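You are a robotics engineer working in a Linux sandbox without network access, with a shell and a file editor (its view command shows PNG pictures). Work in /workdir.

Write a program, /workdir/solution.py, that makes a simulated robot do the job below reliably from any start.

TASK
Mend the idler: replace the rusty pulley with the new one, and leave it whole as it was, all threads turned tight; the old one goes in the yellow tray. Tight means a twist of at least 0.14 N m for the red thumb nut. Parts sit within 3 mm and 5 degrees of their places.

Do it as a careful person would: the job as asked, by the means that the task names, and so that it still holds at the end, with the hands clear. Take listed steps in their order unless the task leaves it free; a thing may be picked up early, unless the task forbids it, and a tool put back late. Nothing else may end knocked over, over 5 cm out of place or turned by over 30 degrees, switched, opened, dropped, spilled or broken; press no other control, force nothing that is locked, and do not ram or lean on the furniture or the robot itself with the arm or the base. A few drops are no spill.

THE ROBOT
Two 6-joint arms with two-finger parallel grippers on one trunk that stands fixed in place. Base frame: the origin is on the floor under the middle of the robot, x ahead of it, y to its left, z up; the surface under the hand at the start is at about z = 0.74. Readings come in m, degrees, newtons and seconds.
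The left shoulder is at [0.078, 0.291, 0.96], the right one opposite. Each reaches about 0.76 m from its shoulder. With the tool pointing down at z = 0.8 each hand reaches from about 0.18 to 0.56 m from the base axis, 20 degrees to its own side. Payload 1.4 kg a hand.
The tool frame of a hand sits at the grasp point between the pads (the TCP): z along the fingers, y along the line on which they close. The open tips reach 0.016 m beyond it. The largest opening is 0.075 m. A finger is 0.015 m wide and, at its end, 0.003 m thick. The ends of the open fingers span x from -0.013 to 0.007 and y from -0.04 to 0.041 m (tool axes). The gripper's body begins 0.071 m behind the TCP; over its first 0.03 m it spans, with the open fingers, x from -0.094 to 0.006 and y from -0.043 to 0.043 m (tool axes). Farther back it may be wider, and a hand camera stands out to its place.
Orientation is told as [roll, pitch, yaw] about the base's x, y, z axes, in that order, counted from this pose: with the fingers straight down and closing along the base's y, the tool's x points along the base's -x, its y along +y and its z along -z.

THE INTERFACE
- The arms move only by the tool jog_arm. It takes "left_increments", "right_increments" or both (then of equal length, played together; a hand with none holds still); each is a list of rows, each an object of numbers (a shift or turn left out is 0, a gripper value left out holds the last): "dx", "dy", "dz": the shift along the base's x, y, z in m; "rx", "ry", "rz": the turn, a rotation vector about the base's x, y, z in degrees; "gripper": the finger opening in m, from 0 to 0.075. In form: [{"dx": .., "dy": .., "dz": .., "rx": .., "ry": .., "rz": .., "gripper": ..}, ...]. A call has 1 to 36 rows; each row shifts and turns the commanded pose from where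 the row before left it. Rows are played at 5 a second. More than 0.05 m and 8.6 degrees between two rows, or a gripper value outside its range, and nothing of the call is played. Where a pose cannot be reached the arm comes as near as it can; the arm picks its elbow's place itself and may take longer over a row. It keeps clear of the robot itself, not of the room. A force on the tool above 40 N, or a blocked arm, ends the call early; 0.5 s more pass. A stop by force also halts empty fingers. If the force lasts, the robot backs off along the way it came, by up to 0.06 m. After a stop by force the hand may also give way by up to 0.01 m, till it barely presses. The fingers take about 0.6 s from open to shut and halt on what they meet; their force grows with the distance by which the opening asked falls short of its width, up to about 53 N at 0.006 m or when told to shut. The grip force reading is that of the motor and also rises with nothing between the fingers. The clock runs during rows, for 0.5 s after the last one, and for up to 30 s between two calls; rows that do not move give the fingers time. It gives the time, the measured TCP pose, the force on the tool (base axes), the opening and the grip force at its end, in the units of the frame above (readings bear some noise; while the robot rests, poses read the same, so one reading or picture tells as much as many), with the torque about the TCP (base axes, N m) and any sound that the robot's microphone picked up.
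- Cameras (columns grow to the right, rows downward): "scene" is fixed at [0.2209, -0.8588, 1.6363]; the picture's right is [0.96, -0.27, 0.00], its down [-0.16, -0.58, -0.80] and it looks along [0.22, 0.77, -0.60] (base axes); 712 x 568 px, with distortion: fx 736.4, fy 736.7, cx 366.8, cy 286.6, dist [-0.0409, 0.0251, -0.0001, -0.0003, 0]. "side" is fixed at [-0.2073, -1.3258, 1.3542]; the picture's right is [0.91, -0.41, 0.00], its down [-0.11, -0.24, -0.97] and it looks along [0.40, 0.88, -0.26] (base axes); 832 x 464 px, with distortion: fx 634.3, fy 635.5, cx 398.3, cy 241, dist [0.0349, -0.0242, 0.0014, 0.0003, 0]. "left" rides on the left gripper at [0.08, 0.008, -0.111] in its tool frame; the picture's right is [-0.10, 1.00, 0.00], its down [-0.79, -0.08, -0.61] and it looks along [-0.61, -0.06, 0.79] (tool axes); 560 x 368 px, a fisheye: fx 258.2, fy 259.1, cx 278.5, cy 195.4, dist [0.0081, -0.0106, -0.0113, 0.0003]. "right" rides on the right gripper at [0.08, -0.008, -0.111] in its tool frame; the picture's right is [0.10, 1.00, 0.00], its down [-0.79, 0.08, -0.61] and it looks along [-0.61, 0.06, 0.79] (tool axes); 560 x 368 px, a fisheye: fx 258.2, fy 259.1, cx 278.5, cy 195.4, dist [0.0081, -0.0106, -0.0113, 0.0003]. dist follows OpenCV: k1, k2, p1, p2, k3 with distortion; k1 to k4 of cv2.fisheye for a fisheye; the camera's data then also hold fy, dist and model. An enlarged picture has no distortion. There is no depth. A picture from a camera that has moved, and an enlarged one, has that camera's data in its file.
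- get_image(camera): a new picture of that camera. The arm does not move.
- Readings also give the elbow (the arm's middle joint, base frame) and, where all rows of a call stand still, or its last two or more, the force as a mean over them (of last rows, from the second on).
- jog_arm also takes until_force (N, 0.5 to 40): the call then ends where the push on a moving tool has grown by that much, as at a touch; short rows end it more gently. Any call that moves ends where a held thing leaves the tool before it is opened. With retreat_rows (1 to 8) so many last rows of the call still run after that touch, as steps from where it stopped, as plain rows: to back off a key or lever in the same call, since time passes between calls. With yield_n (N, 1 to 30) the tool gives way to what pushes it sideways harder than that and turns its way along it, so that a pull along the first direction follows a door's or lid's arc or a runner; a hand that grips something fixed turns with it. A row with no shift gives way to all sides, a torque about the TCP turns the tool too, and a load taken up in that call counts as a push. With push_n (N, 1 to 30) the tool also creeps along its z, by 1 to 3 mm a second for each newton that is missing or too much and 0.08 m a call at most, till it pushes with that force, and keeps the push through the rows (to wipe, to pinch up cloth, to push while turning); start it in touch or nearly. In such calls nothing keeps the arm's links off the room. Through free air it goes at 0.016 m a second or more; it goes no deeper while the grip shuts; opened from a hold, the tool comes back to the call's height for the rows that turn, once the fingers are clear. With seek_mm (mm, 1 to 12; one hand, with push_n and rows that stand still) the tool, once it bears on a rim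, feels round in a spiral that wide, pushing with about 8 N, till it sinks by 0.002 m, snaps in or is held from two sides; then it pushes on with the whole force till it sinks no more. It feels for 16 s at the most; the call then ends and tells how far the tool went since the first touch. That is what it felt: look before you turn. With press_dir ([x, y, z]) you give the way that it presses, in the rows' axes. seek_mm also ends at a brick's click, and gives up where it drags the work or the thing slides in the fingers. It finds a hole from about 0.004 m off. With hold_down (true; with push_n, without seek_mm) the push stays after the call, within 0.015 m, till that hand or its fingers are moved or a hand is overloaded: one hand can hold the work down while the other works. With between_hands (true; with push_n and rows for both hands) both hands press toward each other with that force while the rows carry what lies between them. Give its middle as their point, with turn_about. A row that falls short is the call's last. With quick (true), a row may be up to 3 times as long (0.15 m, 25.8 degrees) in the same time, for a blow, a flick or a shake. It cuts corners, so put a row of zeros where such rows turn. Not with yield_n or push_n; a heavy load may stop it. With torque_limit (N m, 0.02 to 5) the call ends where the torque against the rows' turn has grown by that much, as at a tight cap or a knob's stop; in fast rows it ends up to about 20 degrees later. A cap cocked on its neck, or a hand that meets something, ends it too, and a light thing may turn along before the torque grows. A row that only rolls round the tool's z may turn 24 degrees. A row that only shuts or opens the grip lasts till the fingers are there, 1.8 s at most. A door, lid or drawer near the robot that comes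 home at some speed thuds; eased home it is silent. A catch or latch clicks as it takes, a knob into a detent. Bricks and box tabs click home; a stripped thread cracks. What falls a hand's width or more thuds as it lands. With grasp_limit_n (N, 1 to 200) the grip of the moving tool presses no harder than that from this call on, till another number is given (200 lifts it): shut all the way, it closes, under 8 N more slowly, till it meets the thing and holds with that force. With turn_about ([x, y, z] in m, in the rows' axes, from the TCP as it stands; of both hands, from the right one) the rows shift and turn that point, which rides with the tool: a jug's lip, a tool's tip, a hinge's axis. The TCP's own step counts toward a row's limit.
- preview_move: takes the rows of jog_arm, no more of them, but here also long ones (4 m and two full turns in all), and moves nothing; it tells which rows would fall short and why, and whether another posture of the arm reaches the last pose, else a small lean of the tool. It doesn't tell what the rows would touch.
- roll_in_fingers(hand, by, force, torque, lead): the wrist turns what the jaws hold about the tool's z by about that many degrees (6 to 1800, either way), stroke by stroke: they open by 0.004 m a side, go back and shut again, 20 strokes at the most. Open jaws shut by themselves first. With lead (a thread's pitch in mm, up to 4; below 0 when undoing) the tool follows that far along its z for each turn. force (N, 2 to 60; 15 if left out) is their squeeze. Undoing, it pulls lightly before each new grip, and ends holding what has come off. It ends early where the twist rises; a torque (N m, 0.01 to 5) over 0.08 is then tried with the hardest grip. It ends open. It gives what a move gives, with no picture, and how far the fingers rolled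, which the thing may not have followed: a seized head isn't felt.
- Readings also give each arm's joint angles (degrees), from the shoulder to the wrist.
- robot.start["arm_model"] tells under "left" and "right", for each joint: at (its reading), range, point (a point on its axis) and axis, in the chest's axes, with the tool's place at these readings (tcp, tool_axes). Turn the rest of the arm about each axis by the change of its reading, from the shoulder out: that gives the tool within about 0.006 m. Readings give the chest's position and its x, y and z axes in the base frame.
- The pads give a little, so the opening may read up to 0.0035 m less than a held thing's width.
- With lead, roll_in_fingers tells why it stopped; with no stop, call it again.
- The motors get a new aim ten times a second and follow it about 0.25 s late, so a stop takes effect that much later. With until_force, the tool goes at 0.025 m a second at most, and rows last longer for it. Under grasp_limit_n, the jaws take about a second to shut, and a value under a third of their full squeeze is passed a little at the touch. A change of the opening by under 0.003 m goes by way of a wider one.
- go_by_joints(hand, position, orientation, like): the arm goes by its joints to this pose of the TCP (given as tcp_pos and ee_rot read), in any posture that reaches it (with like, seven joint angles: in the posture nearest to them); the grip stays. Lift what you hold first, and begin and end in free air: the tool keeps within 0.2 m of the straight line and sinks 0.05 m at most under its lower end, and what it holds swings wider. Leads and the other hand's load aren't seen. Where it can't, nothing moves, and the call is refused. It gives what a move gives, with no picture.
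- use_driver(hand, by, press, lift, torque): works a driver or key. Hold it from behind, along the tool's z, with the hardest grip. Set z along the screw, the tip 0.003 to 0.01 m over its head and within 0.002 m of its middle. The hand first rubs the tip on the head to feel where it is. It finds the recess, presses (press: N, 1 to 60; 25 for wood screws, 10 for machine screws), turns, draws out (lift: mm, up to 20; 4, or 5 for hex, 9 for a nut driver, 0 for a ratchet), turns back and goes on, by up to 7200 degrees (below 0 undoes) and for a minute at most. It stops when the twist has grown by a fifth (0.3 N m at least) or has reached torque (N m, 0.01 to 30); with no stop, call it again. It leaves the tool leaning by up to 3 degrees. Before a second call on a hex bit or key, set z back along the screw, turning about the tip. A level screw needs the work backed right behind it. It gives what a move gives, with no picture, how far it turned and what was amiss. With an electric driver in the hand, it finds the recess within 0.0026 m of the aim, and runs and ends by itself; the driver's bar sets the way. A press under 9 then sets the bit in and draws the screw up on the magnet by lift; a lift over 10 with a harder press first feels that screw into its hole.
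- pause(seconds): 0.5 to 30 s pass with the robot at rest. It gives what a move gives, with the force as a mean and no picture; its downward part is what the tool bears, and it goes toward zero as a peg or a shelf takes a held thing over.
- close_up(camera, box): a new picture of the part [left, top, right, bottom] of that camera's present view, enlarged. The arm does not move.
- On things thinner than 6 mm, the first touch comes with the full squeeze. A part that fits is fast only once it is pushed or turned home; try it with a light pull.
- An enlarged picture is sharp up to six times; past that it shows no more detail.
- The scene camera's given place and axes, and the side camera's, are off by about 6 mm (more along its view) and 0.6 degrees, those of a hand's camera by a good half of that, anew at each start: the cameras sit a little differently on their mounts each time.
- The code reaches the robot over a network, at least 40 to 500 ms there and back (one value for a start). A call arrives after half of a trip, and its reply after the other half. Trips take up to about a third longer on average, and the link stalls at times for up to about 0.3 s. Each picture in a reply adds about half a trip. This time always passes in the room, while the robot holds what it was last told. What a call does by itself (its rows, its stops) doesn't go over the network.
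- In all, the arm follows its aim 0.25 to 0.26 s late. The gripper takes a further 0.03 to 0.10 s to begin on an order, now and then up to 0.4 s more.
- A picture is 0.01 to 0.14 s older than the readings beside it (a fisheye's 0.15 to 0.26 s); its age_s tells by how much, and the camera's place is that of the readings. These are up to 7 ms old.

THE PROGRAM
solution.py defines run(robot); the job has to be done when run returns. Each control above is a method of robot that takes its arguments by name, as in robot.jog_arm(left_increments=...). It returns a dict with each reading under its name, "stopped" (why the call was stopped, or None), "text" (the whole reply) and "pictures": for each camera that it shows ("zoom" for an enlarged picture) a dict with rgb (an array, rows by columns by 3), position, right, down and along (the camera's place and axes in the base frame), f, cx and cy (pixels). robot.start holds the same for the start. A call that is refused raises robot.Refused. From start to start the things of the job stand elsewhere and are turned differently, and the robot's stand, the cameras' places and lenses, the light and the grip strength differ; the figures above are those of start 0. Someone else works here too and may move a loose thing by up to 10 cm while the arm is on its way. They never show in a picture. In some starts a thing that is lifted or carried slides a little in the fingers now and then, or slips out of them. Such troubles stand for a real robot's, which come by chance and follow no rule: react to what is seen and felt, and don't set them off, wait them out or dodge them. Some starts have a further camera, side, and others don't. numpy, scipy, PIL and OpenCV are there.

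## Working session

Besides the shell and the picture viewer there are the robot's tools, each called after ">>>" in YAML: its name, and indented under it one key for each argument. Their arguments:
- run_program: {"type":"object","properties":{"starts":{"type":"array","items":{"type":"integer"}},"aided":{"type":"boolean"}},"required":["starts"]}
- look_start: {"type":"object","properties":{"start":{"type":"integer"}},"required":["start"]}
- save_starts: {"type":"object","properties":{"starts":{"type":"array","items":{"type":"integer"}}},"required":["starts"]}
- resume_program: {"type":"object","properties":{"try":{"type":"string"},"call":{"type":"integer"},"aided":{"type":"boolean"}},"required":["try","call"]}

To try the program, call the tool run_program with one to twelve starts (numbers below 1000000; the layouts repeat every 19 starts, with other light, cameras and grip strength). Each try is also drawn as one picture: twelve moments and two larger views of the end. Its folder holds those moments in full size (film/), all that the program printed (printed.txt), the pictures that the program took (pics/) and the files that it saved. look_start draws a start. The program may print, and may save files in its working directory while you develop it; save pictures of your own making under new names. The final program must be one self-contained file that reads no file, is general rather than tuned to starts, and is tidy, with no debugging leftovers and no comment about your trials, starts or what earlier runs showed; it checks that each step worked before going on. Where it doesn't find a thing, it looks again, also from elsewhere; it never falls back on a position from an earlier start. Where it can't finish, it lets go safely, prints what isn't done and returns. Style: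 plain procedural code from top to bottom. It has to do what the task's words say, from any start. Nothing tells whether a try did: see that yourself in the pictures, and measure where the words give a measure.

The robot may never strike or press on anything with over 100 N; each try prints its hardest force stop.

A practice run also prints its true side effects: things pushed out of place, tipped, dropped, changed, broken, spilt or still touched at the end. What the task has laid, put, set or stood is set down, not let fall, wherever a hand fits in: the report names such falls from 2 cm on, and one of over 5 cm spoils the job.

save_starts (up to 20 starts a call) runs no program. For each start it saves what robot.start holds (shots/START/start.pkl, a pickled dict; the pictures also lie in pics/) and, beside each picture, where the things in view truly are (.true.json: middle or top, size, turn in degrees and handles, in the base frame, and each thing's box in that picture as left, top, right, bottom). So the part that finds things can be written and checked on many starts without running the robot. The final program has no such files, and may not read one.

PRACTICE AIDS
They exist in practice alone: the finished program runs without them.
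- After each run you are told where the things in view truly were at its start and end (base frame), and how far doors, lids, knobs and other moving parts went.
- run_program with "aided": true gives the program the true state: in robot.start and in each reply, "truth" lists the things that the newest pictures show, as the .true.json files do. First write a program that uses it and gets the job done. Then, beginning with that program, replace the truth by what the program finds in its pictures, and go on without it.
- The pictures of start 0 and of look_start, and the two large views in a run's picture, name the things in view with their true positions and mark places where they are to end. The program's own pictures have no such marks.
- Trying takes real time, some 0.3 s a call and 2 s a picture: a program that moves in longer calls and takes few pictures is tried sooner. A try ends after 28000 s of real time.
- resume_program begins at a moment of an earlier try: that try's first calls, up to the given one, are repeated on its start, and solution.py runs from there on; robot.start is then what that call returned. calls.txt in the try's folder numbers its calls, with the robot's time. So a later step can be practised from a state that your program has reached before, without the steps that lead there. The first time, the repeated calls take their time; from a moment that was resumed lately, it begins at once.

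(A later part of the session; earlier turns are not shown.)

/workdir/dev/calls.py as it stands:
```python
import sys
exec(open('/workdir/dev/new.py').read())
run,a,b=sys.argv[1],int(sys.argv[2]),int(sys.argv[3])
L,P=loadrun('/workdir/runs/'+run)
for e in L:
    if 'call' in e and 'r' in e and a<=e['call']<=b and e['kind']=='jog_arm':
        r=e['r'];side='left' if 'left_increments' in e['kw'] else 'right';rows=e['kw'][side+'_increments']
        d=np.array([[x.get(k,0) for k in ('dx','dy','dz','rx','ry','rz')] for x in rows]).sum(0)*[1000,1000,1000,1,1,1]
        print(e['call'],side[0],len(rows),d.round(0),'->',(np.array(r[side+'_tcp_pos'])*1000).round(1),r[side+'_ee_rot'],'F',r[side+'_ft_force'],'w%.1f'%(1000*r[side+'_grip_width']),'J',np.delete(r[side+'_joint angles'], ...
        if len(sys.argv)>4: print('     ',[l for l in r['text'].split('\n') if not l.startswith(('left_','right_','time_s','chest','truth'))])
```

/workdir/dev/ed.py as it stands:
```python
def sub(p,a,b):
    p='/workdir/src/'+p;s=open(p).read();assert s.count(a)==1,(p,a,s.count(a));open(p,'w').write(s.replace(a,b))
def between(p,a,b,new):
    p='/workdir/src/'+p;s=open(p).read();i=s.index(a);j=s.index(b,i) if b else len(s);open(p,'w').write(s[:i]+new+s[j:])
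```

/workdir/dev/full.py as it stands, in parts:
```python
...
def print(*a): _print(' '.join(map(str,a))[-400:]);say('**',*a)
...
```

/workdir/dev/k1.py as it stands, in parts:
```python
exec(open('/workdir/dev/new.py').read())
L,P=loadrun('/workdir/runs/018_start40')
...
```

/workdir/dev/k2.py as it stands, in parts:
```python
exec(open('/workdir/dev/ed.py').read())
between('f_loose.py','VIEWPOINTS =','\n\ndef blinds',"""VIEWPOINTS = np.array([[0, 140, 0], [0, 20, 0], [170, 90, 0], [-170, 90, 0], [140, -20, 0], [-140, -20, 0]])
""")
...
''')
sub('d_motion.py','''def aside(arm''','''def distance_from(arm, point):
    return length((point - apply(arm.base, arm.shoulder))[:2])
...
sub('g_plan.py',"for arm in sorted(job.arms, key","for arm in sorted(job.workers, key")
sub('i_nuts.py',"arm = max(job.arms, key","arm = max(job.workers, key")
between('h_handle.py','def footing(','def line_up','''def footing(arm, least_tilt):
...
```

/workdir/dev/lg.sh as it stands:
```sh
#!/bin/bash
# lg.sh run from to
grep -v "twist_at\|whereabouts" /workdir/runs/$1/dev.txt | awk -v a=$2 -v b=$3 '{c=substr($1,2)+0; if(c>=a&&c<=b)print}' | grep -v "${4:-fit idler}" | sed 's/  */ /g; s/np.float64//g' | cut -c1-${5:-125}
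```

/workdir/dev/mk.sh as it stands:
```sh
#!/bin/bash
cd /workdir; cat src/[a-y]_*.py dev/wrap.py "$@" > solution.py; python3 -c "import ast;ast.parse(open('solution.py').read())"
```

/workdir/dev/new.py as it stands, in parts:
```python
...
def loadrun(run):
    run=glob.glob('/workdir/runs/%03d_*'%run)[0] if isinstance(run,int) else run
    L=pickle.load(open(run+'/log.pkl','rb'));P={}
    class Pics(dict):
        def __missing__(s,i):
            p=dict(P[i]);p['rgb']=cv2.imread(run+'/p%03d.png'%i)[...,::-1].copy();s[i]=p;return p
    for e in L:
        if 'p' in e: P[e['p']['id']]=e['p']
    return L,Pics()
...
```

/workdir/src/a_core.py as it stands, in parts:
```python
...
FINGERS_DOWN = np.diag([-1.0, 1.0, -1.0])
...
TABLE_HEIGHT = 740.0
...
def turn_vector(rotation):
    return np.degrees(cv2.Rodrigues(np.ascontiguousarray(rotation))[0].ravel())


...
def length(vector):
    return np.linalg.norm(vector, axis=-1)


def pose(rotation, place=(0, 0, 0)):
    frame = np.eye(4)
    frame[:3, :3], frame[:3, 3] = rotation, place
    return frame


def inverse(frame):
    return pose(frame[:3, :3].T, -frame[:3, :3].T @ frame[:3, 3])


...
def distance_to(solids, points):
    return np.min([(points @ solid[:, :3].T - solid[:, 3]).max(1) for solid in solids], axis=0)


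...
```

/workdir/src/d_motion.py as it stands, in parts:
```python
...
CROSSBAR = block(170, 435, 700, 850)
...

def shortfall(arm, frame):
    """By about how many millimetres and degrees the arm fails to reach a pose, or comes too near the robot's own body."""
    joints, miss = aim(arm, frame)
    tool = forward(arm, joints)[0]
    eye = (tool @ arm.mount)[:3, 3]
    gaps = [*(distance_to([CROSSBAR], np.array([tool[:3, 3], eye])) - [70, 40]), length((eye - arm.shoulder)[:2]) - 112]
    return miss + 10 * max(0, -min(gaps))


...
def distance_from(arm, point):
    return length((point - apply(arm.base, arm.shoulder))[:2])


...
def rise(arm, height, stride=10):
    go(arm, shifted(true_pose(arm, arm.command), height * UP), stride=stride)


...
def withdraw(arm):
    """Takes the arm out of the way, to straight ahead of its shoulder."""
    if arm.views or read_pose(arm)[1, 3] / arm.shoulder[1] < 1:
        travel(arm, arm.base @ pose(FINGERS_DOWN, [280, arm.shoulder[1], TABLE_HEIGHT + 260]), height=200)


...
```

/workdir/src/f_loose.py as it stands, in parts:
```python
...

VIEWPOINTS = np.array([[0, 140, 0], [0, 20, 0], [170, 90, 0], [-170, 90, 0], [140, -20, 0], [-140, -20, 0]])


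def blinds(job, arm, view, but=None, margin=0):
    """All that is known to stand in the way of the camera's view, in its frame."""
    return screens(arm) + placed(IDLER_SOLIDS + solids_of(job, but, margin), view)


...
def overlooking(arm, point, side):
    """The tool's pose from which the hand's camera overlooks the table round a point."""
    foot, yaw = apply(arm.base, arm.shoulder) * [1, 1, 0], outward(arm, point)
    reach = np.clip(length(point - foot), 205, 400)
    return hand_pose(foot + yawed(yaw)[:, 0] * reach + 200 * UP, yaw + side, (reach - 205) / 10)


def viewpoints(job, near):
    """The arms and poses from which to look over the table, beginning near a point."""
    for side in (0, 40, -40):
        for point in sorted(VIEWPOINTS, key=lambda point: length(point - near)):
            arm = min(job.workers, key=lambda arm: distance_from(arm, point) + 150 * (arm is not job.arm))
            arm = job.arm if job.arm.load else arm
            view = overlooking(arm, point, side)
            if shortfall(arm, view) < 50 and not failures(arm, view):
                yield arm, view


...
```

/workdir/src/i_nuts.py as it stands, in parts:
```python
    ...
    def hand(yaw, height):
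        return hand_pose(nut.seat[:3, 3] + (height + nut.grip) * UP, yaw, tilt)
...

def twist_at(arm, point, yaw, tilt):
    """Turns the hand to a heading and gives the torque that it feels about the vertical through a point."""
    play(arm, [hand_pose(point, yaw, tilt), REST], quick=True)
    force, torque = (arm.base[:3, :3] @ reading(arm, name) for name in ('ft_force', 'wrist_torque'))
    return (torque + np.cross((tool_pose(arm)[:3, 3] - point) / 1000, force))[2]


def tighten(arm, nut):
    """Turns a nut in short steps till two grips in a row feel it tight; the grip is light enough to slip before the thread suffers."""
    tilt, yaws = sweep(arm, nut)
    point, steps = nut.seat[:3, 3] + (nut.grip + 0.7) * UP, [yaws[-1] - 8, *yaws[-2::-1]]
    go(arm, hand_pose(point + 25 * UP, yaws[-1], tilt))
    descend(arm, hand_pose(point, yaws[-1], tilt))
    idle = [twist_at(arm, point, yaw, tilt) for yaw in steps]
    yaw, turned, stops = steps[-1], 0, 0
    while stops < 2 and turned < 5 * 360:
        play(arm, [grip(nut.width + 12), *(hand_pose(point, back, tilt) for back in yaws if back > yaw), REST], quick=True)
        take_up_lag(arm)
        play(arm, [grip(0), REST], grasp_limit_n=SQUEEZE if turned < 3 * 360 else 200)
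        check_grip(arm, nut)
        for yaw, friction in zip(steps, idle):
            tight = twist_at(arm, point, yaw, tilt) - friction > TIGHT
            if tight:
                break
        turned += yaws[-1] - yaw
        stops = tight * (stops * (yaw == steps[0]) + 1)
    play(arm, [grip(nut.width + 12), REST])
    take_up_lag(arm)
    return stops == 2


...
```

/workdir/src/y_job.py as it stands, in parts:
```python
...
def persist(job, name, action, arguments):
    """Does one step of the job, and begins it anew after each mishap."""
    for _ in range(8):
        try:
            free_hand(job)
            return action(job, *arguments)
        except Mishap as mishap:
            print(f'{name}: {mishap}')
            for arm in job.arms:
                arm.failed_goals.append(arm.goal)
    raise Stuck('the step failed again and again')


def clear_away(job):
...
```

```bash
cd /workdir; for s in 52 55 48 41; do echo == $s; grep -B7 -A12 "not where it should" runs/019_start$s/dev.txt | sed 's/  */ /g' | cut -c1-130 | grep -v whereab; done
```

```text
== 52
c202 t440 ===== put the new pulley on
c202 t440 plan new pulley idler = left <[ 4.9 0. 18.9] y180 l158.0> idler
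c202 t440 > pick_up left new pulley
c204 t446 fit new pulley p34 q0.00 off [ -0.3 -14.6 22.1] [0. 0. 0.]
c204 t446 see_part new pulley = None
c204 t446 ** put the new pulley on: it is not where it should be
c204 t446 > locate new pulley
c206 t450 likely_places new pulley = <[ -3. -123. -0.] y0 l0.0> <[ -99. -222. -0.] y0 l0.0>
c207 t450 fit new pulley p36 q0.94 off [-0.4 1.3 3.3] [ 0.7 -0.6 -0. ]
c207 t450 see_part new pulley = <[ -3.4 -121.7 3.3] y-0 l0.9>
c207 t450 plan new pulley idler = left <[ 4.9 0. 18.9] y180 l158.0> idler
c207 t450 > pick_up left new pulley
c209 t455 fit new pulley p37 q0.88 off [ 0.2 -1.3 2.1] [-0.5 -0. 0. ]
c209 t455 see_part new pulley = <[ -4.2 -125.2 2.1] y-0 l0.5>
== 55
c394 t665 ===== screw the second nut tight
c394 t665 plan thumb nut idler = right <[ 5.1 0. 19.2] y180 l158.0> idler
c394 t665 > pick_up right thumb nut
c396 t670 fit thumb nut p68 q0.00 off [-4.9 16.4 6.8] [0. 0. 0.]
c396 t670 see_part thumb nut = None
c396 t670 ** screw the second nut tight: it is not where it should be
c396 t670 > locate thumb nut
c398 t673 likely_places thumb nut = <[ 15. 123. 0.] y0 l0.0>
c399 t673 fit thumb nut p70 q0.88 off [ 0.2 -2.4 -3.1] [-0.3 -0.3 0. ]
c399 t673 see_part thumb nut = <[ 15.2 120.6 -3.1] y0 l0.4>
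c399 t673 plan thumb nut idler = right <[ 5.1 0. 19.2] y180 l158.0> idler
c399 t673 > pick_up right thumb nut
c401 t677 fit thumb nut p71 q0.82 off [ 1.7 1. -1.6] [0. 0. 0.]
c401 t677 see_part thumb nut = <[ 16.1 122.6 -1.6] y0 l0.0>
== 48
c229 t414 ===== put the bridge on
c229 t414 plan bridge idler = left <[ 4.7 0. 18.3] y-0 l158.0> idler
c229 t414 > pick_up left bridge
c231 t419 fit bridge p41 q0.01 off [-14.3 -13.9 9.4] [ -0. -0.1 -12.1]
c231 t419 see_part bridge = None
c231 t419 ** put the bridge on: it is not where it should be
c231 t419 > locate bridge
c234 t428 fit fingers p42 q1.00 off [-2.9 -1. 2.6] [ 0.2 -0.1 -0.1]
c238 t432 fit idler p44 q0.45 off [-5.2 -0.8 -5.7] [ 0.9 1.1 -0.3]
c238 t432 fit idler p44 q0.95 off [ -1.3 -2.2 -12.5] [4.9 3.6 3.3]
c240 t436 fit idler p45 q0.97 off [ 3.7 -3. -2.4] [-0.7 -0.4 0.3]
c242 t440 fit idler p46 q0.95 off [ 0.2 -1.7 -3.6] [ 0.1 -0.1 -0.1]
c244 t443 fit idler p47 q0.96 off [ 2. -0.2 -3.6] [-0.1 -0.1 -0. ]
c246 t446 likely_places bridge = 
c248 t449 likely_places bridge = 
c250 t452 likely_places bridge = 
c252 t455 likely_places bridge = 
c255 t461 likely_places bridge = <[-87. 204. -0.] y36 l0.0>
== 41
c395 t663 ===== screw the second nut tight
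c395 t663 plan thumb nut idler = left <[ 5.1 0. 19.2] y180 l158.0> idler
c395 t663 > pick_up left thumb nut
c397 t667 fit thumb nut p80 q0.00 off [ 9.5 -9.9 8.9] [0. 0. 0.]
c397 t667 see_part thumb nut = None
c397 t667 ** screw the second nut tight: it is not where it should be
c397 t667 > locate thumb nut
c399 t670 likely_places thumb nut = <[ 3. 87. 0.] y0 l0.0>
c400 t670 fit thumb nut p82 q0.90 off [ 0.5 -1.7 -1.1] [-0.1 -0.3 -0. ]
c400 t670 see_part thumb nut = <[ 3.5 85.3 -1.1] y0 l0.3>
c400 t670 plan thumb nut idler = left <[ 5.1 0. 19.2] y180 l158.0> idler
c400 t670 > pick_up left thumb nut
c402 t675 fit thumb nut p83 q0.83 off [-2.2 0.5 -0.9] [ 0.1 -0.5 -0. ]
c402 t675 see_part thumb nut = <[ 1.5 86.3 -0.9] y-0 l0.5>
```

```bash
cd /workdir; cat > dev/tt.py <<'E'
import sys,re
exec(open('/workdir/dev/new.py').read())
for run in sorted(glob.glob('/workdir/runs/'+sys.argv[1])):
    L,P=loadrun(run);txt=open(run+'/dev.txt').read().split('\n')
    R={e['call']:e['r'] for e in L if 'r' in e}
    for i,l in enumerate(txt):
        if 'tighten thumb nut =' in l:
            j=max(k for k in range(i) if '> tighten' in txt[k]);tw=[x.split() for x in txt[j:i] if 'twist_at' in x]
            idle={}
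            for x in tw: idle.setdefault(x[3],float(x[5]))
            out=[]
            for x in tw[-7:]:
                r=R[int(x[0][1:])];side=min(('left','right'),key=lambda s:r[s+'_grip_width'] if r[s+'_tcp_pos'][2]<0.9 else 9)
                n=[e for e in r.get('truth',[]) if 'nut' in e['name']]
                n=min(n,key=lambda e:length(np.subtract(e['centre'],r[side+'_tcp_pos'])[:2])) if n else {'yaw':0,'centre':[0,0,0]}
                out.append('%.0f:%.2f(%.0f)'%(float(x[3]),float(x[5])-idle[x[3]],n['yaw']))
            print(run[-7:],' '.join(out),n['centre'][2])
E
python3 dev/tt.py '019_*'
```

```text
start40 -6:0.00(4) -26:0.02(-16) -46:0.20(-33) 6:0.20(-39) -6:0.09(-41) -26:0.23(-42) 6:0.41(-42) 0.83
start40 -112:0.03(51) -132:0.03(31) -0:0.07(24) -12:-0.04(11) -32:0.13(-8) -52:0.24(-27) -0:0.21(-30) 0.83
start41 -167:0.04(-25) -187:0.00(-44) -55:-0.03(-52) -67:0.02(-64) -87:0.02(-84) -107:0.25(-103) -55:0.25(-110) 0.83
start41 -73:0.02(-97) -93:0.05(-116) -113:0.18(-135) -133:0.26(-143) -61:0.19(-143) -73:0.35(-143) -61:0.23(-143) 0.83
start47 -55:0.02(-53) -67:-0.03(-65) -87:0.02(-85) -107:0.20(-104) -55:0.16(-110) -67:0.31(-115) -55:0.32(-115) 0.83
start47 -61:-0.08(-66) -73:0.02(-78) -93:0.01(-98) -113:0.20(-117) -61:0.13(-123) -73:0.36(-126) -61:0.31(-126) 0.831
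start48 -122:0.04(20) 10:-0.06(12) -2:-0.01(0) -22:-0.05(-20) -42:0.03(-39) -62:0.23(-51) 10:0.22(-55) 0.83
start48 -108:-0.01(4) -128:-0.08(-16) 4:0.00(-24) -8:-0.05(-36) -28:0.06(-56) -48:0.25(-75) 4:0.31(-81) 0.831
start51 -74:0.27(-140) -62:0.13(-140) -74:0.35(-140) -62:0.15(-140) -74:0.17(-140) -94:0.32(-140) -62:0.37(-140) 0.83
start51 -68:-0.11(-69) -80:0.04(-81) -100:-0.01(-101) -120:0.16(-121) -140:0.11(-134) -160:0.22(-134) -68:0.30(-134) 0.83
start52 -75:0.04(17) -87:0.07(5) -107:0.01(-16) -127:0.14(-34) -147:0.06(-43) -167:0.26(-43) -75:0.25(-43) 0.83
start52 -113:0.02(-38) -133:0.23(-57) -81:0.17(-63) -93:0.43(-68) -81:0.13(-68) -93:0.38(-68) -81:0.23(-68) 0.83
start55 -132:0.00(43) -0:-0.04(35) -12:0.02(23) -32:0.04(2) -52:0.15(-16) -72:0.36(-24) -0:0.33(-24) 0.83
start55 -7:-0.04(24) -19:-0.01(12) -39:0.04(-8) -59:0.20(-26) -7:0.18(-33) -19:0.26(-33) -7:0.37(-33) 0.83
start56 -132:0.06(37) 0:0.03(30) -12:-0.03(17) -32:0.02(-3) -52:0.17(-22) -72:0.32(-30) 0:0.23(-30) 0.83
start56 -138:0.07(10) -6:0.01(3) -18:0.09(-9) -38:0.00(-29) -58:0.11(-48) -78:0.32(-58) -6:0.25(-58) 0.83
```

```bash
cd /workdir; cat > dev/k3.py <<'E'
exec(open('/workdir/dev/ed.py').read())
sub('i_nuts.py','till two grips in a row','till three grips in a row')
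sub('i_nuts.py','while stops < 2 and','while stops < 3 and')
sub('i_nuts.py','(stops * (yaw == steps[0]) + 1)','(stops * (yaw in steps[:2]) + 1)')
sub('i_nuts.py','return stops == 2','return stops == 3')
between('f_loose.py','VIEWPOINTS =','\n\ndef blinds',"""VIEWPOINTS = np.array([[0, 140, 0], [0, 20, 0]] + [[s * x, y, 0] for x, y in ((170, 90), (140, -20), (90, 210)) for s in (1, -1)])
""")
E
python3 dev/k3.py; dev/mk.sh dev/full.py
```

```text
(no output)
```

>>> run_program:
  starts: [57,58,59,60,61,62,63,64,65,68,69,72]
  aided: true

```text
start 57: the program ran to its end; ended at 1081 s after 537 calls; force stops 0; side effects: none; picture: runs/020_start57/film.png
truly, at the start (base frame, m): pulley middle [0.34, 0.078, 0.747], turned 32.0 degrees; brass spacer middle [0.478, 0.08, 0.793], turned -90.0 degrees; pulley middle [0.478, 0.02, 0.793], turned -90.0 degrees; brass spacer middle [0.478, 0.02, 0.807], turned -90.0 degrees; idler bridge middle [0.478, 0.05, 0.819], turned -90.0 degrees; red thumb nut middle [0.478, 0.08, 0.83], turned -90.0 degrees; red thumb nut middle [0.478, 0.02, 0.83], turned -90.0 degrees; rusty pulley middle [0.478, 0.08, 0.807], turned -90.0 degrees; yellow tray top [0.438, 0.25, 0.744], turned -90.0 degrees; yellow tray middle [0.438, 0.25, 0.752], turned -90.0 degrees
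truly, at the end (base frame, m): pulley middle [0.478, 0.079, 0.807], turned 32.0 degrees; brass spacer middle [0.478, 0.08, 0.793], turned -90.0 degrees; pulley middle [0.478, 0.02, 0.793], turned -90.0 degrees; brass spacer middle [0.478, 0.02, 0.807], turned -90.0 degrees; idler bridge middle [0.478, 0.049, 0.819], turned -90.0 degrees; red thumb nut middle [0.478, 0.08, 0.83], turned -130.0 degrees; red thumb nut middle [0.478, 0.02, 0.83], turned -127.0 degrees; rusty pulley middle [0.451, 0.251, 0.751], turned -55.0 degrees; yellow tray top [0.438, 0.25, 0.744], turned -90.0 degrees; yellow tray middle [0.438, 0.25, 0.752], turned -90.0 degrees
The idler is mended.
cpu 33 s, pics 94

start 58: the program ran to its end; ended at 1011 s after 553 calls; force stops 0; side effects: none; picture: runs/020_start58/film.png
truly, at the start (base frame, m): pulley middle [0.556, 0.123, 0.747], turned -91.0 degrees; brass spacer middle [0.478, 0.08, 0.793], turned -90.0 degrees; pulley middle [0.478, 0.02, 0.793], turned -90.0 degrees; brass spacer middle [0.478, 0.02, 0.807], turned -90.0 degrees; idler bridge middle [0.478, 0.05, 0.819], turned -90.0 degrees; red thumb nut middle [0.478, 0.08, 0.83], turned -90.0 degrees; red thumb nut middle [0.478, 0.02, 0.83], turned -90.0 degrees; rusty pulley middle [0.478, 0.08, 0.807], turned -90.0 degrees; yellow tray top [0.438, 0.25, 0.744], turned -90.0 degrees; yellow tray middle [0.438, 0.25, 0.752], turned -90.0 degrees
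truly, at the end (base frame, m): pulley middle [0.478, 0.079, 0.807], turned -115.0 degrees; brass spacer middle [0.478, 0.08, 0.793], turned -90.0 degrees; pulley middle [0.478, 0.02, 0.793], turned -90.0 degrees; brass spacer middle [0.478, 0.02, 0.807], turned -90.0 degrees; idler bridge middle [0.478, 0.05, 0.819], turned -90.0 degrees; red thumb nut middle [0.478, 0.08, 0.83], turned -119.0 degrees; red thumb nut middle [0.478, 0.02, 0.83], turned -155.0 degrees; rusty pulley middle [0.448, 0.248, 0.751], turned -53.0 degrees; yellow tray top [0.439, 0.25, 0.744], turned -90.0 degrees; yellow tray middle [0.439, 0.25, 0.752], turned -90.0 degrees
put the bridge on: it is not where it should be
The idler is mended.
cpu 47 s, pics 104

start 59: the program ran to its end; ended at 897 s after 528 calls; force stops 0; side effects: none; picture: runs/020_start59/film.png
truly, at the start (base frame, m): pulley middle [0.388, -0.131, 0.747], turned -104.0 degrees; brass spacer middle [0.478, -0.02, 0.793], turned -90.0 degrees; pulley middle [0.478, -0.08, 0.793], turned -90.0 degrees; brass spacer middle [0.478, -0.08, 0.807], turned -90.0 degrees; idler bridge middle [0.478, -0.05, 0.819], turned -90.0 degrees; red thumb nut middle [0.478, -0.02, 0.83], turned -90.0 degrees; red thumb nut middle [0.478, -0.08, 0.83], turned -90.0 degrees; rusty pulley middle [0.478, -0.02, 0.807], turned -90.0 degrees; yellow tray top [0.438, 0.15, 0.744], turned -90.0 degrees; yellow tray middle [0.438, 0.15, 0.752], turned -90.0 degrees; leaflet middle [0.68, 0.011, 0.873], turned -79.0 degrees
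truly, at the end (base frame, m): pulley middle [0.479, -0.02, 0.807], turned -92.0 degrees; brass spacer middle [0.478, -0.021, 0.793], turned -90.0 degrees; pulley middle [0.478, -0.08, 0.793], turned -90.0 degrees; brass spacer middle [0.478, -0.08, 0.807], turned -90.0 degrees; idler bridge middle [0.478, -0.051, 0.819], turned -90.0 degrees; red thumb nut middle [0.478, -0.02, 0.83], turned -51.0 degrees; red thumb nut middle [0.478, -0.08, 0.83], turned -35.0 degrees; rusty pulley middle [0.439, 0.13, 0.751], turned -79.0 degrees; yellow tray top [0.438, 0.151, 0.744], turned -90.0 degrees; yellow tray middle [0.438, 0.151, 0.752], turned -90.0 degrees
The idler is mended.
cpu 44 s, pics 90

start 60: the program ran to its end; ended at 872 s after 517 calls; force stops 0; side effects: none; picture: runs/020_start60/film.png
truly, at the start (base frame, m): pulley middle [0.362, -0.103, 0.747], turned -129.0 degrees; brass spacer middle [0.478, 0.08, 0.793], turned -90.0 degrees; pulley middle [0.478, 0.02, 0.793], turned -90.0 degrees; brass spacer middle [0.478, 0.02, 0.807], turned -90.0 degrees; idler bridge middle [0.478, 0.05, 0.819], turned -90.0 degrees; red thumb nut middle [0.478, 0.08, 0.83], turned -90.0 degrees; red thumb nut middle [0.478, 0.02, 0.83], turned -90.0 degrees; rusty pulley middle [0.478, 0.08, 0.807], turned -90.0 degrees; yellow tray top [0.438, 0.25, 0.744], turned -90.0 degrees; yellow tray middle [0.438, 0.25, 0.752], turned -90.0 degrees; leaflet middle [0.704, 0.047, 0.873], turned -103.0 degrees
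truly, at the end (base frame, m): pulley middle [0.478, 0.079, 0.807], turned -117.0 degrees; brass spacer middle [0.478, 0.08, 0.793], turned -90.0 degrees; pulley middle [0.478, 0.02, 0.793], turned -90.0 degrees; brass spacer middle [0.479, 0.02, 0.807], turned -90.0 degrees; idler bridge middle [0.477, 0.05, 0.819], turned -90.0 degrees; red thumb nut middle [0.478, 0.08, 0.83], turned -111.0 degrees; red thumb nut middle [0.478, 0.02, 0.83], turned -130.0 degrees; rusty pulley middle [0.453, 0.252, 0.751], turned -53.0 degrees; yellow tray top [0.439, 0.25, 0.744], turned -90.0 degrees; yellow tray middle [0.439, 0.25, 0.752], turned -90.0 degrees
The idler is mended.
cpu 37 s, pics 90

start 61: the program ran to its end; ended at 1027 s after 529 calls; force stops 0; side effects: none; picture: runs/020_start61/film.png
truly, at the start (base frame, m): pulley middle [0.388, -0.273, 0.747], turned 52.0 degrees; brass spacer middle [0.478, -0.07, 0.793], turned -90.0 degrees; pulley middle [0.478, -0.13, 0.793], turned -90.0 degrees; brass spacer middle [0.478, -0.13, 0.807], turned -90.0 degrees; idler bridge middle [0.478, -0.1, 0.819], turned -90.0 degrees; red thumb nut middle [0.478, -0.07, 0.83], turned -90.0 degrees; red thumb nut middle [0.478, -0.13, 0.83], turned -90.0 degrees; rusty pulley middle [0.478, -0.07, 0.807], turned -90.0 degrees; yellow tray top [0.438, 0.1, 0.744], turned -90.0 degrees; yellow tray middle [0.438, 0.1, 0.752], turned -90.0 degrees
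truly, at the end (base frame, m): pulley middle [0.478, -0.07, 0.807], turned 88.0 degrees; brass spacer middle [0.478, -0.07, 0.793], turned -90.0 degrees; pulley middle [0.478, -0.13, 0.793], turned -90.0 degrees; brass spacer middle [0.478, -0.13, 0.807], turned -90.0 degrees; idler bridge middle [0.478, -0.101, 0.819], turned -91.0 degrees; red thumb nut middle [0.478, -0.07, 0.83], turned -40.0 degrees; red thumb nut middle [0.478, -0.13, 0.83], turned -30.0 degrees; rusty pulley middle [0.442, 0.103, 0.751], turned -90.0 degrees; yellow tray top [0.438, 0.1, 0.744], turned -90.0 degrees; yellow tray middle [0.438, 0.1, 0.752], turned -90.0 degrees
The idler is mended.
cpu 34 s, pics 92

start 62: the program ran to its end; ended at 894 s after 530 calls; force stops 0; side effects: none; picture: runs/020_start62/film.png
truly, at the start (base frame, m): pulley middle [0.428, -0.176, 0.747], turned -45.0 degrees; brass spacer middle [0.478, -0.02, 0.793], turned -90.0 degrees; pulley middle [0.478, -0.08, 0.793], turned -90.0 degrees; brass spacer middle [0.478, -0.08, 0.807], turned -90.0 degrees; idler bridge middle [0.478, -0.05, 0.819], turned -90.0 degrees; red thumb nut middle [0.478, -0.02, 0.83], turned -90.0 degrees; red thumb nut middle [0.478, -0.08, 0.83], turned -90.0 degrees; rusty pulley middle [0.478, -0.02, 0.807], turned -90.0 degrees; yellow tray top [0.438, 0.15, 0.744], turned -90.0 degrees; yellow tray middle [0.438, 0.15, 0.752], turned -90.0 degrees; leaflet middle [0.676, -0.068, 0.873], turned -99.0 degrees
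truly, at the end (base frame, m): pulley middle [0.478, -0.02, 0.807], turned -20.0 degrees; brass spacer middle [0.478, -0.02, 0.793], turned -90.0 degrees; pulley middle [0.478, -0.08, 0.793], turned -90.0 degrees; brass spacer middle [0.478, -0.08, 0.807], turned -90.0 degrees; idler bridge middle [0.478, -0.05, 0.819], turned -90.0 degrees; red thumb nut middle [0.478, -0.02, 0.83], turned -48.0 degrees; red thumb nut middle [0.478, -0.08, 0.83], turned -49.0 degrees; rusty pulley middle [0.433, 0.133, 0.751], turned -87.0 degrees; yellow tray top [0.438, 0.15, 0.744], turned -90.0 degrees; yellow tray middle [0.438, 0.15, 0.752], turned -90.0 degrees
The idler is mended.
cpu 47 s, pics 102

start 63: the program ran to its end; ended at 871 s after 527 calls; force stops 0; side effects: none; picture: runs/020_start63/film.png
truly, at the start (base frame, m): pulley middle [0.368, 0.113, 0.747], turned 29.0 degrees; brass spacer middle [0.478, 0.08, 0.793], turned -90.0 degrees; pulley middle [0.478, 0.02, 0.793], turned -90.0 degrees; brass spacer middle [0.478, 0.02, 0.807], turned -90.0 degrees; idler bridge middle [0.478, 0.05, 0.819], turned -90.0 degrees; red thumb nut middle [0.478, 0.08, 0.83], turned -90.0 degrees; red thumb nut middle [0.478, 0.02, 0.83], turned -90.0 degrees; rusty pulley middle [0.478, 0.08, 0.807], turned -90.0 degrees; yellow tray top [0.438, 0.25, 0.744], turned -90.0 degrees; yellow tray middle [0.438, 0.25, 0.752], turned -90.0 degrees
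truly, at the end (base frame, m): pulley middle [0.478, 0.079, 0.807], turned 17.0 degrees; brass spacer middle [0.478, 0.08, 0.793], turned -90.0 degrees; pulley middle [0.478, 0.02, 0.793], turned -90.0 degrees; brass spacer middle [0.478, 0.02, 0.807], turned -90.0 degrees; idler bridge middle [0.478, 0.05, 0.819], turned -90.0 degrees; red thumb nut middle [0.478, 0.08, 0.83], turned -140.0 degrees; red thumb nut middle [0.478, 0.02, 0.83], turned -128.0 degrees; rusty pulley middle [0.45, 0.251, 0.751], turned -53.0 degrees; yellow tray top [0.439, 0.25, 0.744], turned -90.0 degrees; yellow tray middle [0.439, 0.25, 0.752], turned -90.0 degrees
The idler is mended.
cpu 30 s, pics 90

start 64: the program ran to its end; ended at 1042 s after 529 calls; force stops 0; side effects: none; picture: runs/020_start64/film.png
truly, at the start (base frame, m): pulley middle [0.429, -0.044, 0.747], turned -153.0 degrees; brass spacer middle [0.478, 0.13, 0.793], turned -90.0 degrees; pulley middle [0.478, 0.07, 0.793], turned -90.0 degrees; brass spacer middle [0.478, 0.07, 0.807], turned -90.0 degrees; idler bridge middle [0.478, 0.1, 0.819], turned -90.0 degrees; red thumb nut middle [0.478, 0.13, 0.83], turned -90.0 degrees; red thumb nut middle [0.478, 0.07, 0.83], turned -90.0 degrees; rusty pulley middle [0.478, 0.13, 0.807], turned -90.0 degrees; yellow tray top [0.438, 0.3, 0.744], turned -90.0 degrees; yellow tray middle [0.438, 0.3, 0.752], turned -90.0 degrees
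truly, at the end (base frame, m): pulley middle [0.478, 0.129, 0.807], turned -153.0 degrees; brass spacer middle [0.478, 0.13, 0.793], turned -90.0 degrees; pulley middle [0.478, 0.07, 0.793], turned -90.0 degrees; brass spacer middle [0.478, 0.07, 0.807], turned -90.0 degrees; idler bridge middle [0.478, 0.1, 0.819], turned -90.0 degrees; red thumb nut middle [0.478, 0.13, 0.83], turned -138.0 degrees; red thumb nut middle [0.478, 0.07, 0.83], turned -136.0 degrees; rusty pulley middle [0.426, 0.301, 0.751], turned -42.0 degrees; yellow tray top [0.439, 0.3, 0.744], turned -90.0 degrees; yellow tray middle [0.439, 0.3, 0.752], turned -90.0 degrees
The idler is mended.
cpu 31 s, pics 82

start 65: the program ran to its end; ended at 858 s after 518 calls; force stops 0; side effects: none; picture: runs/020_start65/film.png
truly, at the start (base frame, m): pulley middle [0.346, 0.126, 0.747], turned 155.0 degrees; brass spacer middle [0.528, 0.13, 0.793], turned -90.0 degrees; pulley middle [0.528, 0.07, 0.793], turned -90.0 degrees; brass spacer middle [0.528, 0.07, 0.807], turned -90.0 degrees; idler bridge middle [0.528, 0.1, 0.819], turned -90.0 degrees; red thumb nut middle [0.528, 0.13, 0.83], turned -90.0 degrees; red thumb nut middle [0.528, 0.07, 0.83], turned -90.0 degrees; rusty pulley middle [0.528, 0.13, 0.807], turned -90.0 degrees; yellow tray top [0.488, 0.3, 0.744], turned -90.0 degrees; yellow tray middle [0.488, 0.3, 0.752], turned -90.0 degrees
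truly, at the end (base frame, m): pulley middle [0.528, 0.129, 0.807], turned 143.0 degrees; brass spacer middle [0.528, 0.13, 0.793], turned -90.0 degrees; pulley middle [0.528, 0.07, 0.793], turned -90.0 degrees; brass spacer middle [0.528, 0.07, 0.807], turned -90.0 degrees; idler bridge middle [0.528, 0.1, 0.819], turned -90.0 degrees; red thumb nut middle [0.528, 0.13, 0.83], turned -122.0 degrees; red thumb nut middle [0.528, 0.07, 0.83], turned -137.0 degrees; rusty pulley middle [0.476, 0.284, 0.751], turned -54.0 degrees; yellow tray top [0.489, 0.303, 0.744], turned -90.0 degrees; yellow tray middle [0.489, 0.303, 0.752], turned -90.0 degrees
screw the first nut tight: it is not where it should be
The idler is mended.
cpu 38 s, pics 89

start 68: the program ran to its end; ended at 491 s after 277 calls; force stops 0; side effects: id bridge is still touched; picture: runs/020_start68/film.png
truly, at the start (base frame, m): pulley middle [0.509, -0.203, 0.747], turned 2.0 degrees; brass spacer middle [0.478, -0.02, 0.793], turned -90.0 degrees; pulley middle [0.478, -0.08, 0.793], turned -90.0 degrees; brass spacer middle [0.478, -0.08, 0.807], turned -90.0 degrees; idler bridge middle [0.478, -0.05, 0.819], turned -90.0 degrees; red thumb nut middle [0.478, -0.02, 0.83], turned -90.0 degrees; red thumb nut middle [0.478, -0.08, 0.83], turned -90.0 degrees; rusty pulley middle [0.478, -0.02, 0.807], turned -90.0 degrees; yellow tray top [0.359, -0.059, 0.744], turned 93.0 degrees; yellow tray middle [0.359, -0.059, 0.752], turned 93.0 degrees
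truly, at the end (base frame, m): pulley middle [0.479, -0.02, 0.807], turned 38.0 degrees; brass spacer middle [0.478, -0.02, 0.793], turned -90.0 degrees; pulley middle [0.478, -0.08, 0.793], turned -90.0 degrees; brass spacer middle [0.478, -0.08, 0.807], turned -90.0 degrees; idler bridge middle [0.277, 0.161, 0.823], turned -128.0 degrees; red thumb nut middle [0.388, 0.048, 0.747], turned -75.0 degrees; red thumb nut middle [0.419, -0.166, 0.747], turned -98.0 degrees; rusty pulley middle [0.36, -0.059, 0.751], turned -88.0 degrees; yellow tray top [0.359, -0.059, 0.744], turned 93.0 degrees; yellow tray middle [0.359, -0.059, 0.752], turned 93.0 degrees; leaflet middle [0.7, 0.063, 0.873], turned -91.0 degrees
put the bridge on: it is not where it should be
  [call 268] ached as far as the arm can: row 2 (row 2: the arm would meet the other arm; short by 0.005 m and 0.0 degrees)
put the bridge on: the arm did not get there (out of reach)
  [call 269] oached as far as the arm can: row 1 (row 1: the arm would meet the other arm; short by 0.02 m and 0.0 degrees)
put the bridge on: the arm did not get there (out of reach)
  [call 270] oached as far as the arm can: row 1 (row 1: the arm would meet the other arm; short by 0.02 m and 0.0 degrees)
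put the bridge on: the arm did not get there (out of reach)
  [call 271] ached as far as the arm can: row 1 (row 1: the arm would meet the other arm; short by 0.019 m and 0.0 degrees)
put the bridge on: the arm did not get there (out of reach)
  [call 272] ached as far as the arm can: row 1 (row 1: the arm would meet the other arm; short by 0.019 m and 0.0 degrees)
put the bridge on: the arm did not get there (out of reach)
  [call 273] ached as far as the arm can: row 1 (row 1: the arm would meet the other arm; short by 0.019 m and 0.0 degrees)
put the bridge on: the arm did not get there (out of reach)
  [call 274] ached as far as the arm can: row 1 (row 1: the arm would meet the other arm; short by 0.019 m and 0.0 degrees)
put the bridge on: the arm did not get there (out of reach)
Stopped: the step failed again and again. Not done: put the bridge on, screw the first nut tight, screw the second nut tight, see that the rusty pulley is in the tray.
  [call 275] ached as far as the arm can: row 1 (row 1: the arm would meet the other arm; short by 0.019 m and 0.0 degrees)
clearing away: the arm did not get there (out of reach)
  [call 276] ached as far as the arm can: row 1 (row 1: the arm would meet the other arm; short by 0.019 m and 0.0 degrees)
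clearing away: the arm did not get there (out of reach)
  [call 277] ached as far as the arm can: row 1 (row 1: the arm would meet the other arm; short by 0.019 m and 0.0 degrees)
clearing away: the arm did not get there (out of reach)
cpu 23 s, pics 56

start 69: the program ran to its end; ended at 905 s after 532 calls; force stops 0; side effects: none; picture: runs/020_start69/film.png
truly, at the start (base frame, m): pulley middle [0.354, -0.03, 0.747], turned -173.0 degrees; brass spacer middle [0.478, -0.02, 0.793], turned -90.0 degrees; pulley middle [0.478, -0.08, 0.793], turned -90.0 degrees; brass spacer middle [0.478, -0.08, 0.807], turned -90.0 degrees; idler bridge middle [0.478, -0.05, 0.819], turned -90.0 degrees; red thumb nut middle [0.478, -0.02, 0.83], turned -90.0 degrees; red thumb nut middle [0.478, -0.08, 0.83], turned -90.0 degrees; rusty pulley middle [0.478, -0.02, 0.807], turned -90.0 degrees; yellow tray top [0.438, 0.15, 0.744], turned -90.0 degrees; yellow tray middle [0.438, 0.15, 0.752], turned -90.0 degrees
truly, at the end (base frame, m): pulley middle [0.478, -0.02, 0.807], turned -172.0 degrees; brass spacer middle [0.478, -0.02, 0.793], turned -90.0 degrees; pulley middle [0.478, -0.08, 0.793], turned -90.0 degrees; brass spacer middle [0.478, -0.08, 0.807], turned -90.0 degrees; idler bridge middle [0.478, -0.051, 0.819], turned -90.0 degrees; red thumb nut middle [0.478, -0.02, 0.83], turned -41.0 degrees; red thumb nut middle [0.478, -0.08, 0.83], turned -58.0 degrees; rusty pulley middle [0.441, 0.154, 0.751], turned -76.0 degrees; yellow tray top [0.438, 0.15, 0.744], turned -90.0 degrees; yellow tray middle [0.438, 0.15, 0.752], turned -90.0 degrees
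The idler is mended.
cpu 33 s, pics 90

start 72: the program ran to its end; ended at 1006 s after 574 calls; force stops 0; side effects: none; picture: runs/020_start72/film.png
truly, at the start (base frame, m): pulley middle [0.516, 0.092, 0.747], turned 5.0 degrees; brass spacer middle [0.478, -0.02, 0.793], turned -90.0 degrees; pulley middle [0.478, -0.08, 0.793], turned -90.0 degrees; brass spacer middle [0.478, -0.08, 0.807], turned -90.0 degrees; idler bridge middle [0.478, -0.05, 0.819], turned -90.0 degrees; red thumb nut middle [0.478, -0.02, 0.83], turned -90.0 degrees; red thumb nut middle [0.478, -0.08, 0.83], turned -90.0 degrees; rusty pulley middle [0.478, -0.02, 0.807], turned -90.0 degrees; yellow tray top [0.438, 0.15, 0.744], turned -90.0 degrees; yellow tray middle [0.438, 0.15, 0.752], turned -90.0 degrees
truly, at the end (base frame, m): pulley middle [0.478, -0.02, 0.807], turned 47.0 degrees; brass spacer middle [0.478, -0.02, 0.793], turned -90.0 degrees; pulley middle [0.478, -0.08, 0.793], turned -90.0 degrees; brass spacer middle [0.478, -0.08, 0.807], turned -90.0 degrees; idler bridge middle [0.478, -0.051, 0.819], turned -90.0 degrees; red thumb nut middle [0.478, -0.02, 0.83], turned -38.0 degrees; red thumb nut middle [0.478, -0.08, 0.83], turned -55.0 degrees; rusty pulley middle [0.443, 0.155, 0.751], turned -77.0 degrees; yellow tray top [0.439, 0.15, 0.744], turned -90.0 degrees; yellow tray middle [0.439, 0.15, 0.752], turned -90.0 degrees
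put the new pulley on: it is not where it should be
The idler is mended.
cpu 38 s, pics 105
```

```bash
cd /workdir; dev/lg.sh 020_start68 140 270 "fit\|see_part" 120 | grep -v "slide\|choose_spot rusty"; python3 dev/calls.py 020_start68 256 270 | cut -c1-150
```

```text
c143 t300 ===== take the bridge off
c143 t300 plan bridge table = right <[ 4.7 0. 18.3] y180 l158.0> table
c143 t300 > pick_up right bridge
c155 t318 > set_down right table
c155 t318 choose_spot bridge = 0.13 <[177. 144. 0.] y0 l0.0>
c158 t322 choose_spot bridge = 0.13 <[177. 144. 0.] y0 l0.0>
c169 t336 ===== put the rusty pulley in the tray
c169 t336 plan rusty pulley tray = right <[ 4.9 0. 18.9] y180 l158.0> tray
c169 t336 > pick_up right rusty pulley
c184 t359 > set_down right tray
c186 t361 likely_places yellow tray = <[ -3. 117. -0.] y0 l0.0>
c198 t376 ===== put the new pulley on
c198 t376 plan new pulley idler = right <[ 4.9 0. 18.9] y180 l158.0> idler
c198 t376 > pick_up right new pulley
c204 t387 > put_on right
c206 t390 > line_up right <[ 27.5 2.8 120.4] y132 l158.2>
c232 t419 ===== put the bridge on
c232 t419 plan bridge idler = right <[ 4.7 0. 18.3] y180 l158.0> idler
c232 t419 > pick_up right bridge
c234 t423 ** put the bridge on: it is not where it should be
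c234 t423 > locate bridge
c249 t450 likely_places bridge = 
c251 t453 likely_places bridge = 
c253 t456 likely_places bridge = 
c255 t459 likely_places bridge = 
c257 t462 likely_places bridge = 
c260 t468 likely_places bridge = <[207. 204. 0.] y-36 l0.0>
c261 t468 plan bridge idler = right <[ 4.7 0. 18.3] y180 l158.0> idler
c261 t468 > pick_up right bridge
c267 t480 > put_on right
c268 t481 ** [call 268] ached as far as the arm can: row 2 (row 2: the arm would meet the other arm; short by 0.005 m an
c268 t481 ** put the bridge on: the arm did not get there (out of reach)
c268 t481 > set_down right table
c268 t481 choose_spot bridge = 0.00 <[-162. 144. -0.] y0 l0.0>
c269 t482 ** [call 269] oached as far as the arm can: row 1 (row 1: the arm would meet the other arm; short by 0.02 m an
c269 t482 ** put the bridge on: the arm did not get there (out of reach)
c269 t482 > set_down right table
c269 t482 choose_spot bridge = 0.40 <[-162. 144. -0.] y0 l0.0>
c270 t483 ** [call 270] oached as far as the arm can: row 1 (row 1: the arm would meet the other arm; short by 0.02 m an
c270 t483 ** put the bridge on: the arm did not get there (out of reach)
c270 t483 > set_down right table
c270 t483 choose_spot bridge = 0.41 <[-162. 144. -0.] y0 l0.0>
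256 l 7 [51. 49.  0.  0. -0. 10.] -> [360.3  36.1 958.7] [0.7, -19.6, -42.4] F [0.4, -0.2, -0.8] w75.0 J [42. 20. 86. 55. 90. -1.] 
258 l 12 [-79. 265.  44.   4.  19.  41.] -> [ 280.7  300.5 1003.4] [0.3, -0.1, -0.7] F [-2.7, 0.3, -1.8] w75.0 J [  0.  -2. 101.  81.  90.  -1.] 
259 r 9 [-16. 165. -44.   3.  -5.  38.] -> [ 271.4 -136.7  958.9] [1.0, -7.1, 40.9] F [1.3, 0.8, 0.3] w35.8 J [ 37.   2. 106.  64.  89.  -3.] 
262 r 17 [   1.  297. -155.   12.  -11.   14.] -> [272.2 160.8 805.3] [0.2, -23.3, 55.3] F [-0.7, -0.6, 1.3] w35.8 J [66. 49. 76. 32. 94. 10.] 
264 r 4 [  6.   7. -31.   0.  -0.  -0.] -> [278.3 167.5 773.3] [0.2, -23.2, 55.1] F [-1.7, -1.9, 1.0] w35.8 J [65. 54. 75. 29. 94. 10.] 
265 r 3 [-0.  2. -9. -0.  0.  0.] -> [278.5 169.3 764.3] [0.1, -23.1, 55.6] F [-2.4, -4.5, 2.2] w35.8 J [66. 55. 74. 28. 94.  9.] 
266 r 2 [0 0 0 0 0 0] -> [278.3 170.7 764.5] [0.3, -23.2, 55.5] F [-1.1, -2.2, 1.8] w16.7 J [66. 55. 74. 28. 94.  9.] 
267 r 4 [-0. -0. 25.  0.  0.  0.] -> [278.4 169.  786.7] [0.3, -23.0, 55.5] F [0.3, 1.2, -2.3] w16.7 J [65. 53. 73. 32. 94.  9.] 
268 r 15 [ 203. -216.   93.    0.   -2.   38.] -> [278.1 169.2 842.3] [0.2, -23.0, 55.6] F [-0.4, -1.1, -1.5] w16.7 J [65. 49. 67. 41. 94.  9.] 
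269 r 17 [  59. -379.   33.    0.   -1.  -34.] -> [278.2 169.3 842.3] [0.2, -23.0, 55.6] F [0.3, 0.0, -1.7] w16.7 J [65. 49. 67. 41. 94.  9.] 
270 r 17 [  59. -379.   33.    0.   -0.  -46.] -> [278.2 169.3 842.4] [0.2, -23.0, 55.6] F [-0.4, 0.3, -1.1] w16.7 J [65. 49. 67. 41. 94.  9.] 
```

View /workdir/runs/020_start68/film.png

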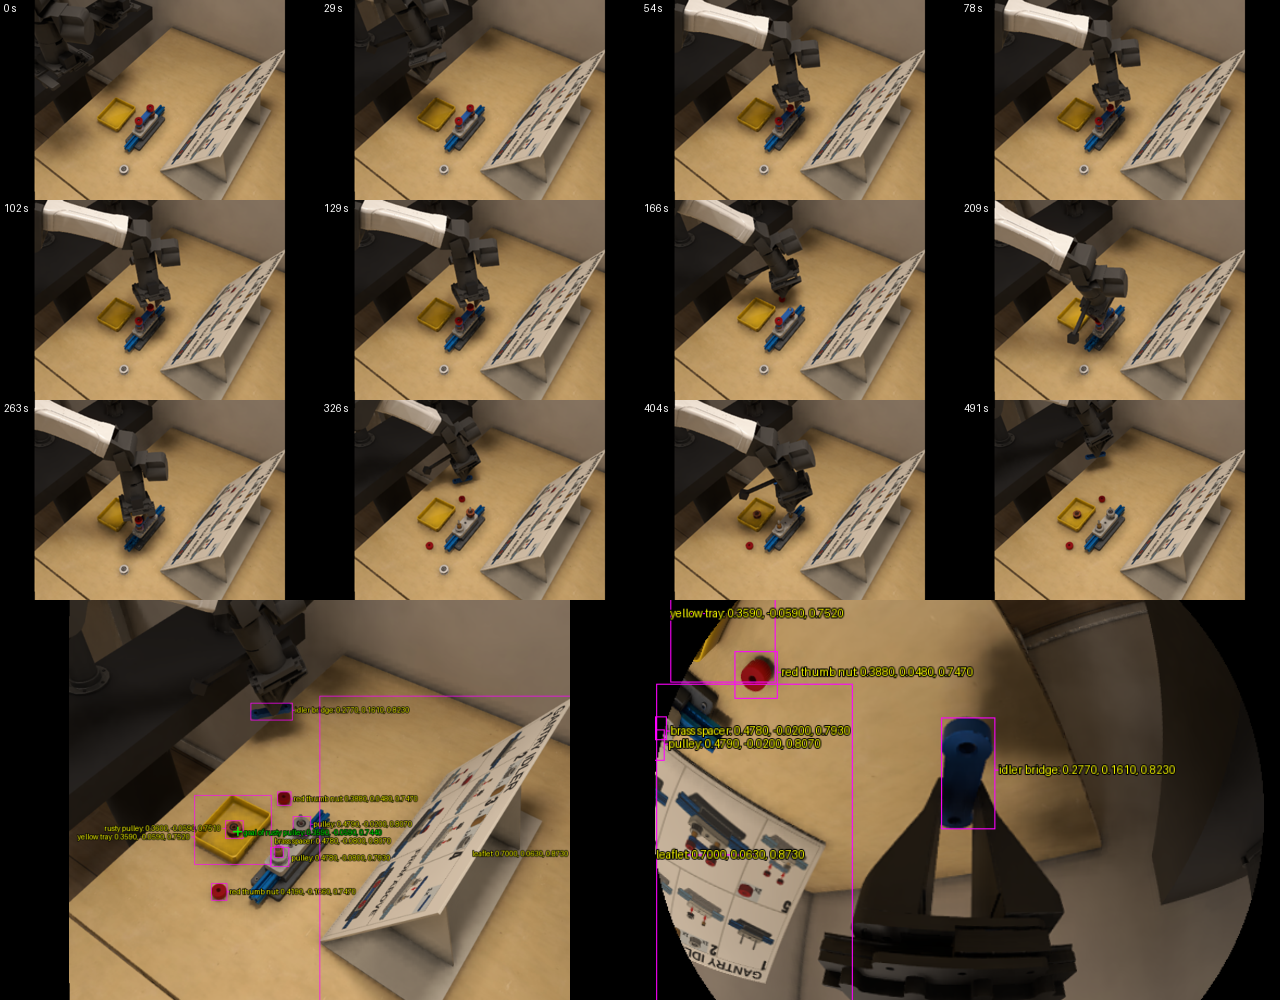

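```bash
cd /workdir; cat > dev/k4.py <<'E'
exec(open('/workdir/dev/ed.py').read())
sub('d_motion.py','''    gaps = [*(distance_to([CROSSBAR], np.array([tool[:3, 3], eye])) - [70, 40]), length((eye - arm.shoulder)[:2]) - 112]
''','''    hand = np.array([tool[:3, 3], eye])
    gaps = [*(distance_to([CROSSBAR], hand) - [70, 40]), *(length((hand - parking(arm) * [1, -1, 1])[:, :2]) - 175),
            length((eye - arm.shoulder)[:2]) - 112]
''')
sub('d_motion.py',"or comes too near the robot's own body.","or comes too near the robot's body or other hand.")
sub('d_motion.py','def shortfall','''def parking(arm):
    """Where the hand waits while the other one works, in the base frame."""
    return np.array([280, arm.shoulder[1], TABLE_HEIGHT + 260])


def shortfall''')
sub('d_motion.py','''    """Takes the arm out of the way, to straight ahead of its shoulder."""
''','')
sub('d_motion.py','pose(FINGERS_DOWN, [280, arm.shoulder[1], TABLE_HEIGHT + 260])','pose(FINGERS_DOWN, parking(arm))')
sub('f_loose.py','reach = np.clip(length(point - foot), 205, 400)','reach = np.clip(distance_from(arm, point) - 70, 205, 400)')
between('f_loose.py','        for point in sorted(VIEWPOINTS','            if shortfall(arm, view) < 50','''        for point in [near, *sorted(VIEWPOINTS, key=lambda point: length(point - near))]:
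            views = [(arm, overlooking(arm, point, side)) for arm in ([job.arm] if job.arm.load else job.workers)]
            arm, view = min(views, key=lambda entry: distance_from(entry[0], point) + 200 * (entry[0] is not job.arm) + 4 * shortfall(*entry))
''')
sub('y_job.py','''                arm.failed_goals.append(arm.goal)
''','''                arm.failed_goals.append(arm.goal)
                if job.arm and arm is not job.arm and 'meet the other arm' in job.arm.reply['text']:
                    rise(arm, 60)
''')
E
python3 dev/k4.py; dev/mk.sh dev/full.py
cat > dev/sl.py <<'E'
import sys
exec(open('/workdir/dev/new.py').read())
for run in sorted(glob.glob('/workdir/runs/'+sys.argv[1])):
    out=[]
    for l in open(run+'/dev.txt'):
        pass
    L,P=loadrun(run);n=0
    for e in L:
        n=e.get('call',n)
        if e['kind']=='match' and e['held']:
            d=inverse(e['guess'])@e['T'];a=length(turn_vector(d[:3,:3]));s=length(d[:3,3])
            if a>4 or s>3.5 or e['q']<0.6: out.append('c%d %s q%.2f %.1fmm %.0fdeg'%(n,e['name'][:5],e['q'],s,a))
    print(run[-7:],'; '.join(out))
E
python3 dev/sl.py '0[12][890]_*'
```

```text
Traceback (most recent call last):
  File "/workdir/dev/sl.py", line 5, in <module>
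    for l in open(run+'/dev.txt'):
             ~~~~^^^^^^^^^^^^^^^^
FileNotFoundError: [Errno 2] No such file or directory: '/workdir/runs/010_start7/dev.txt'
```

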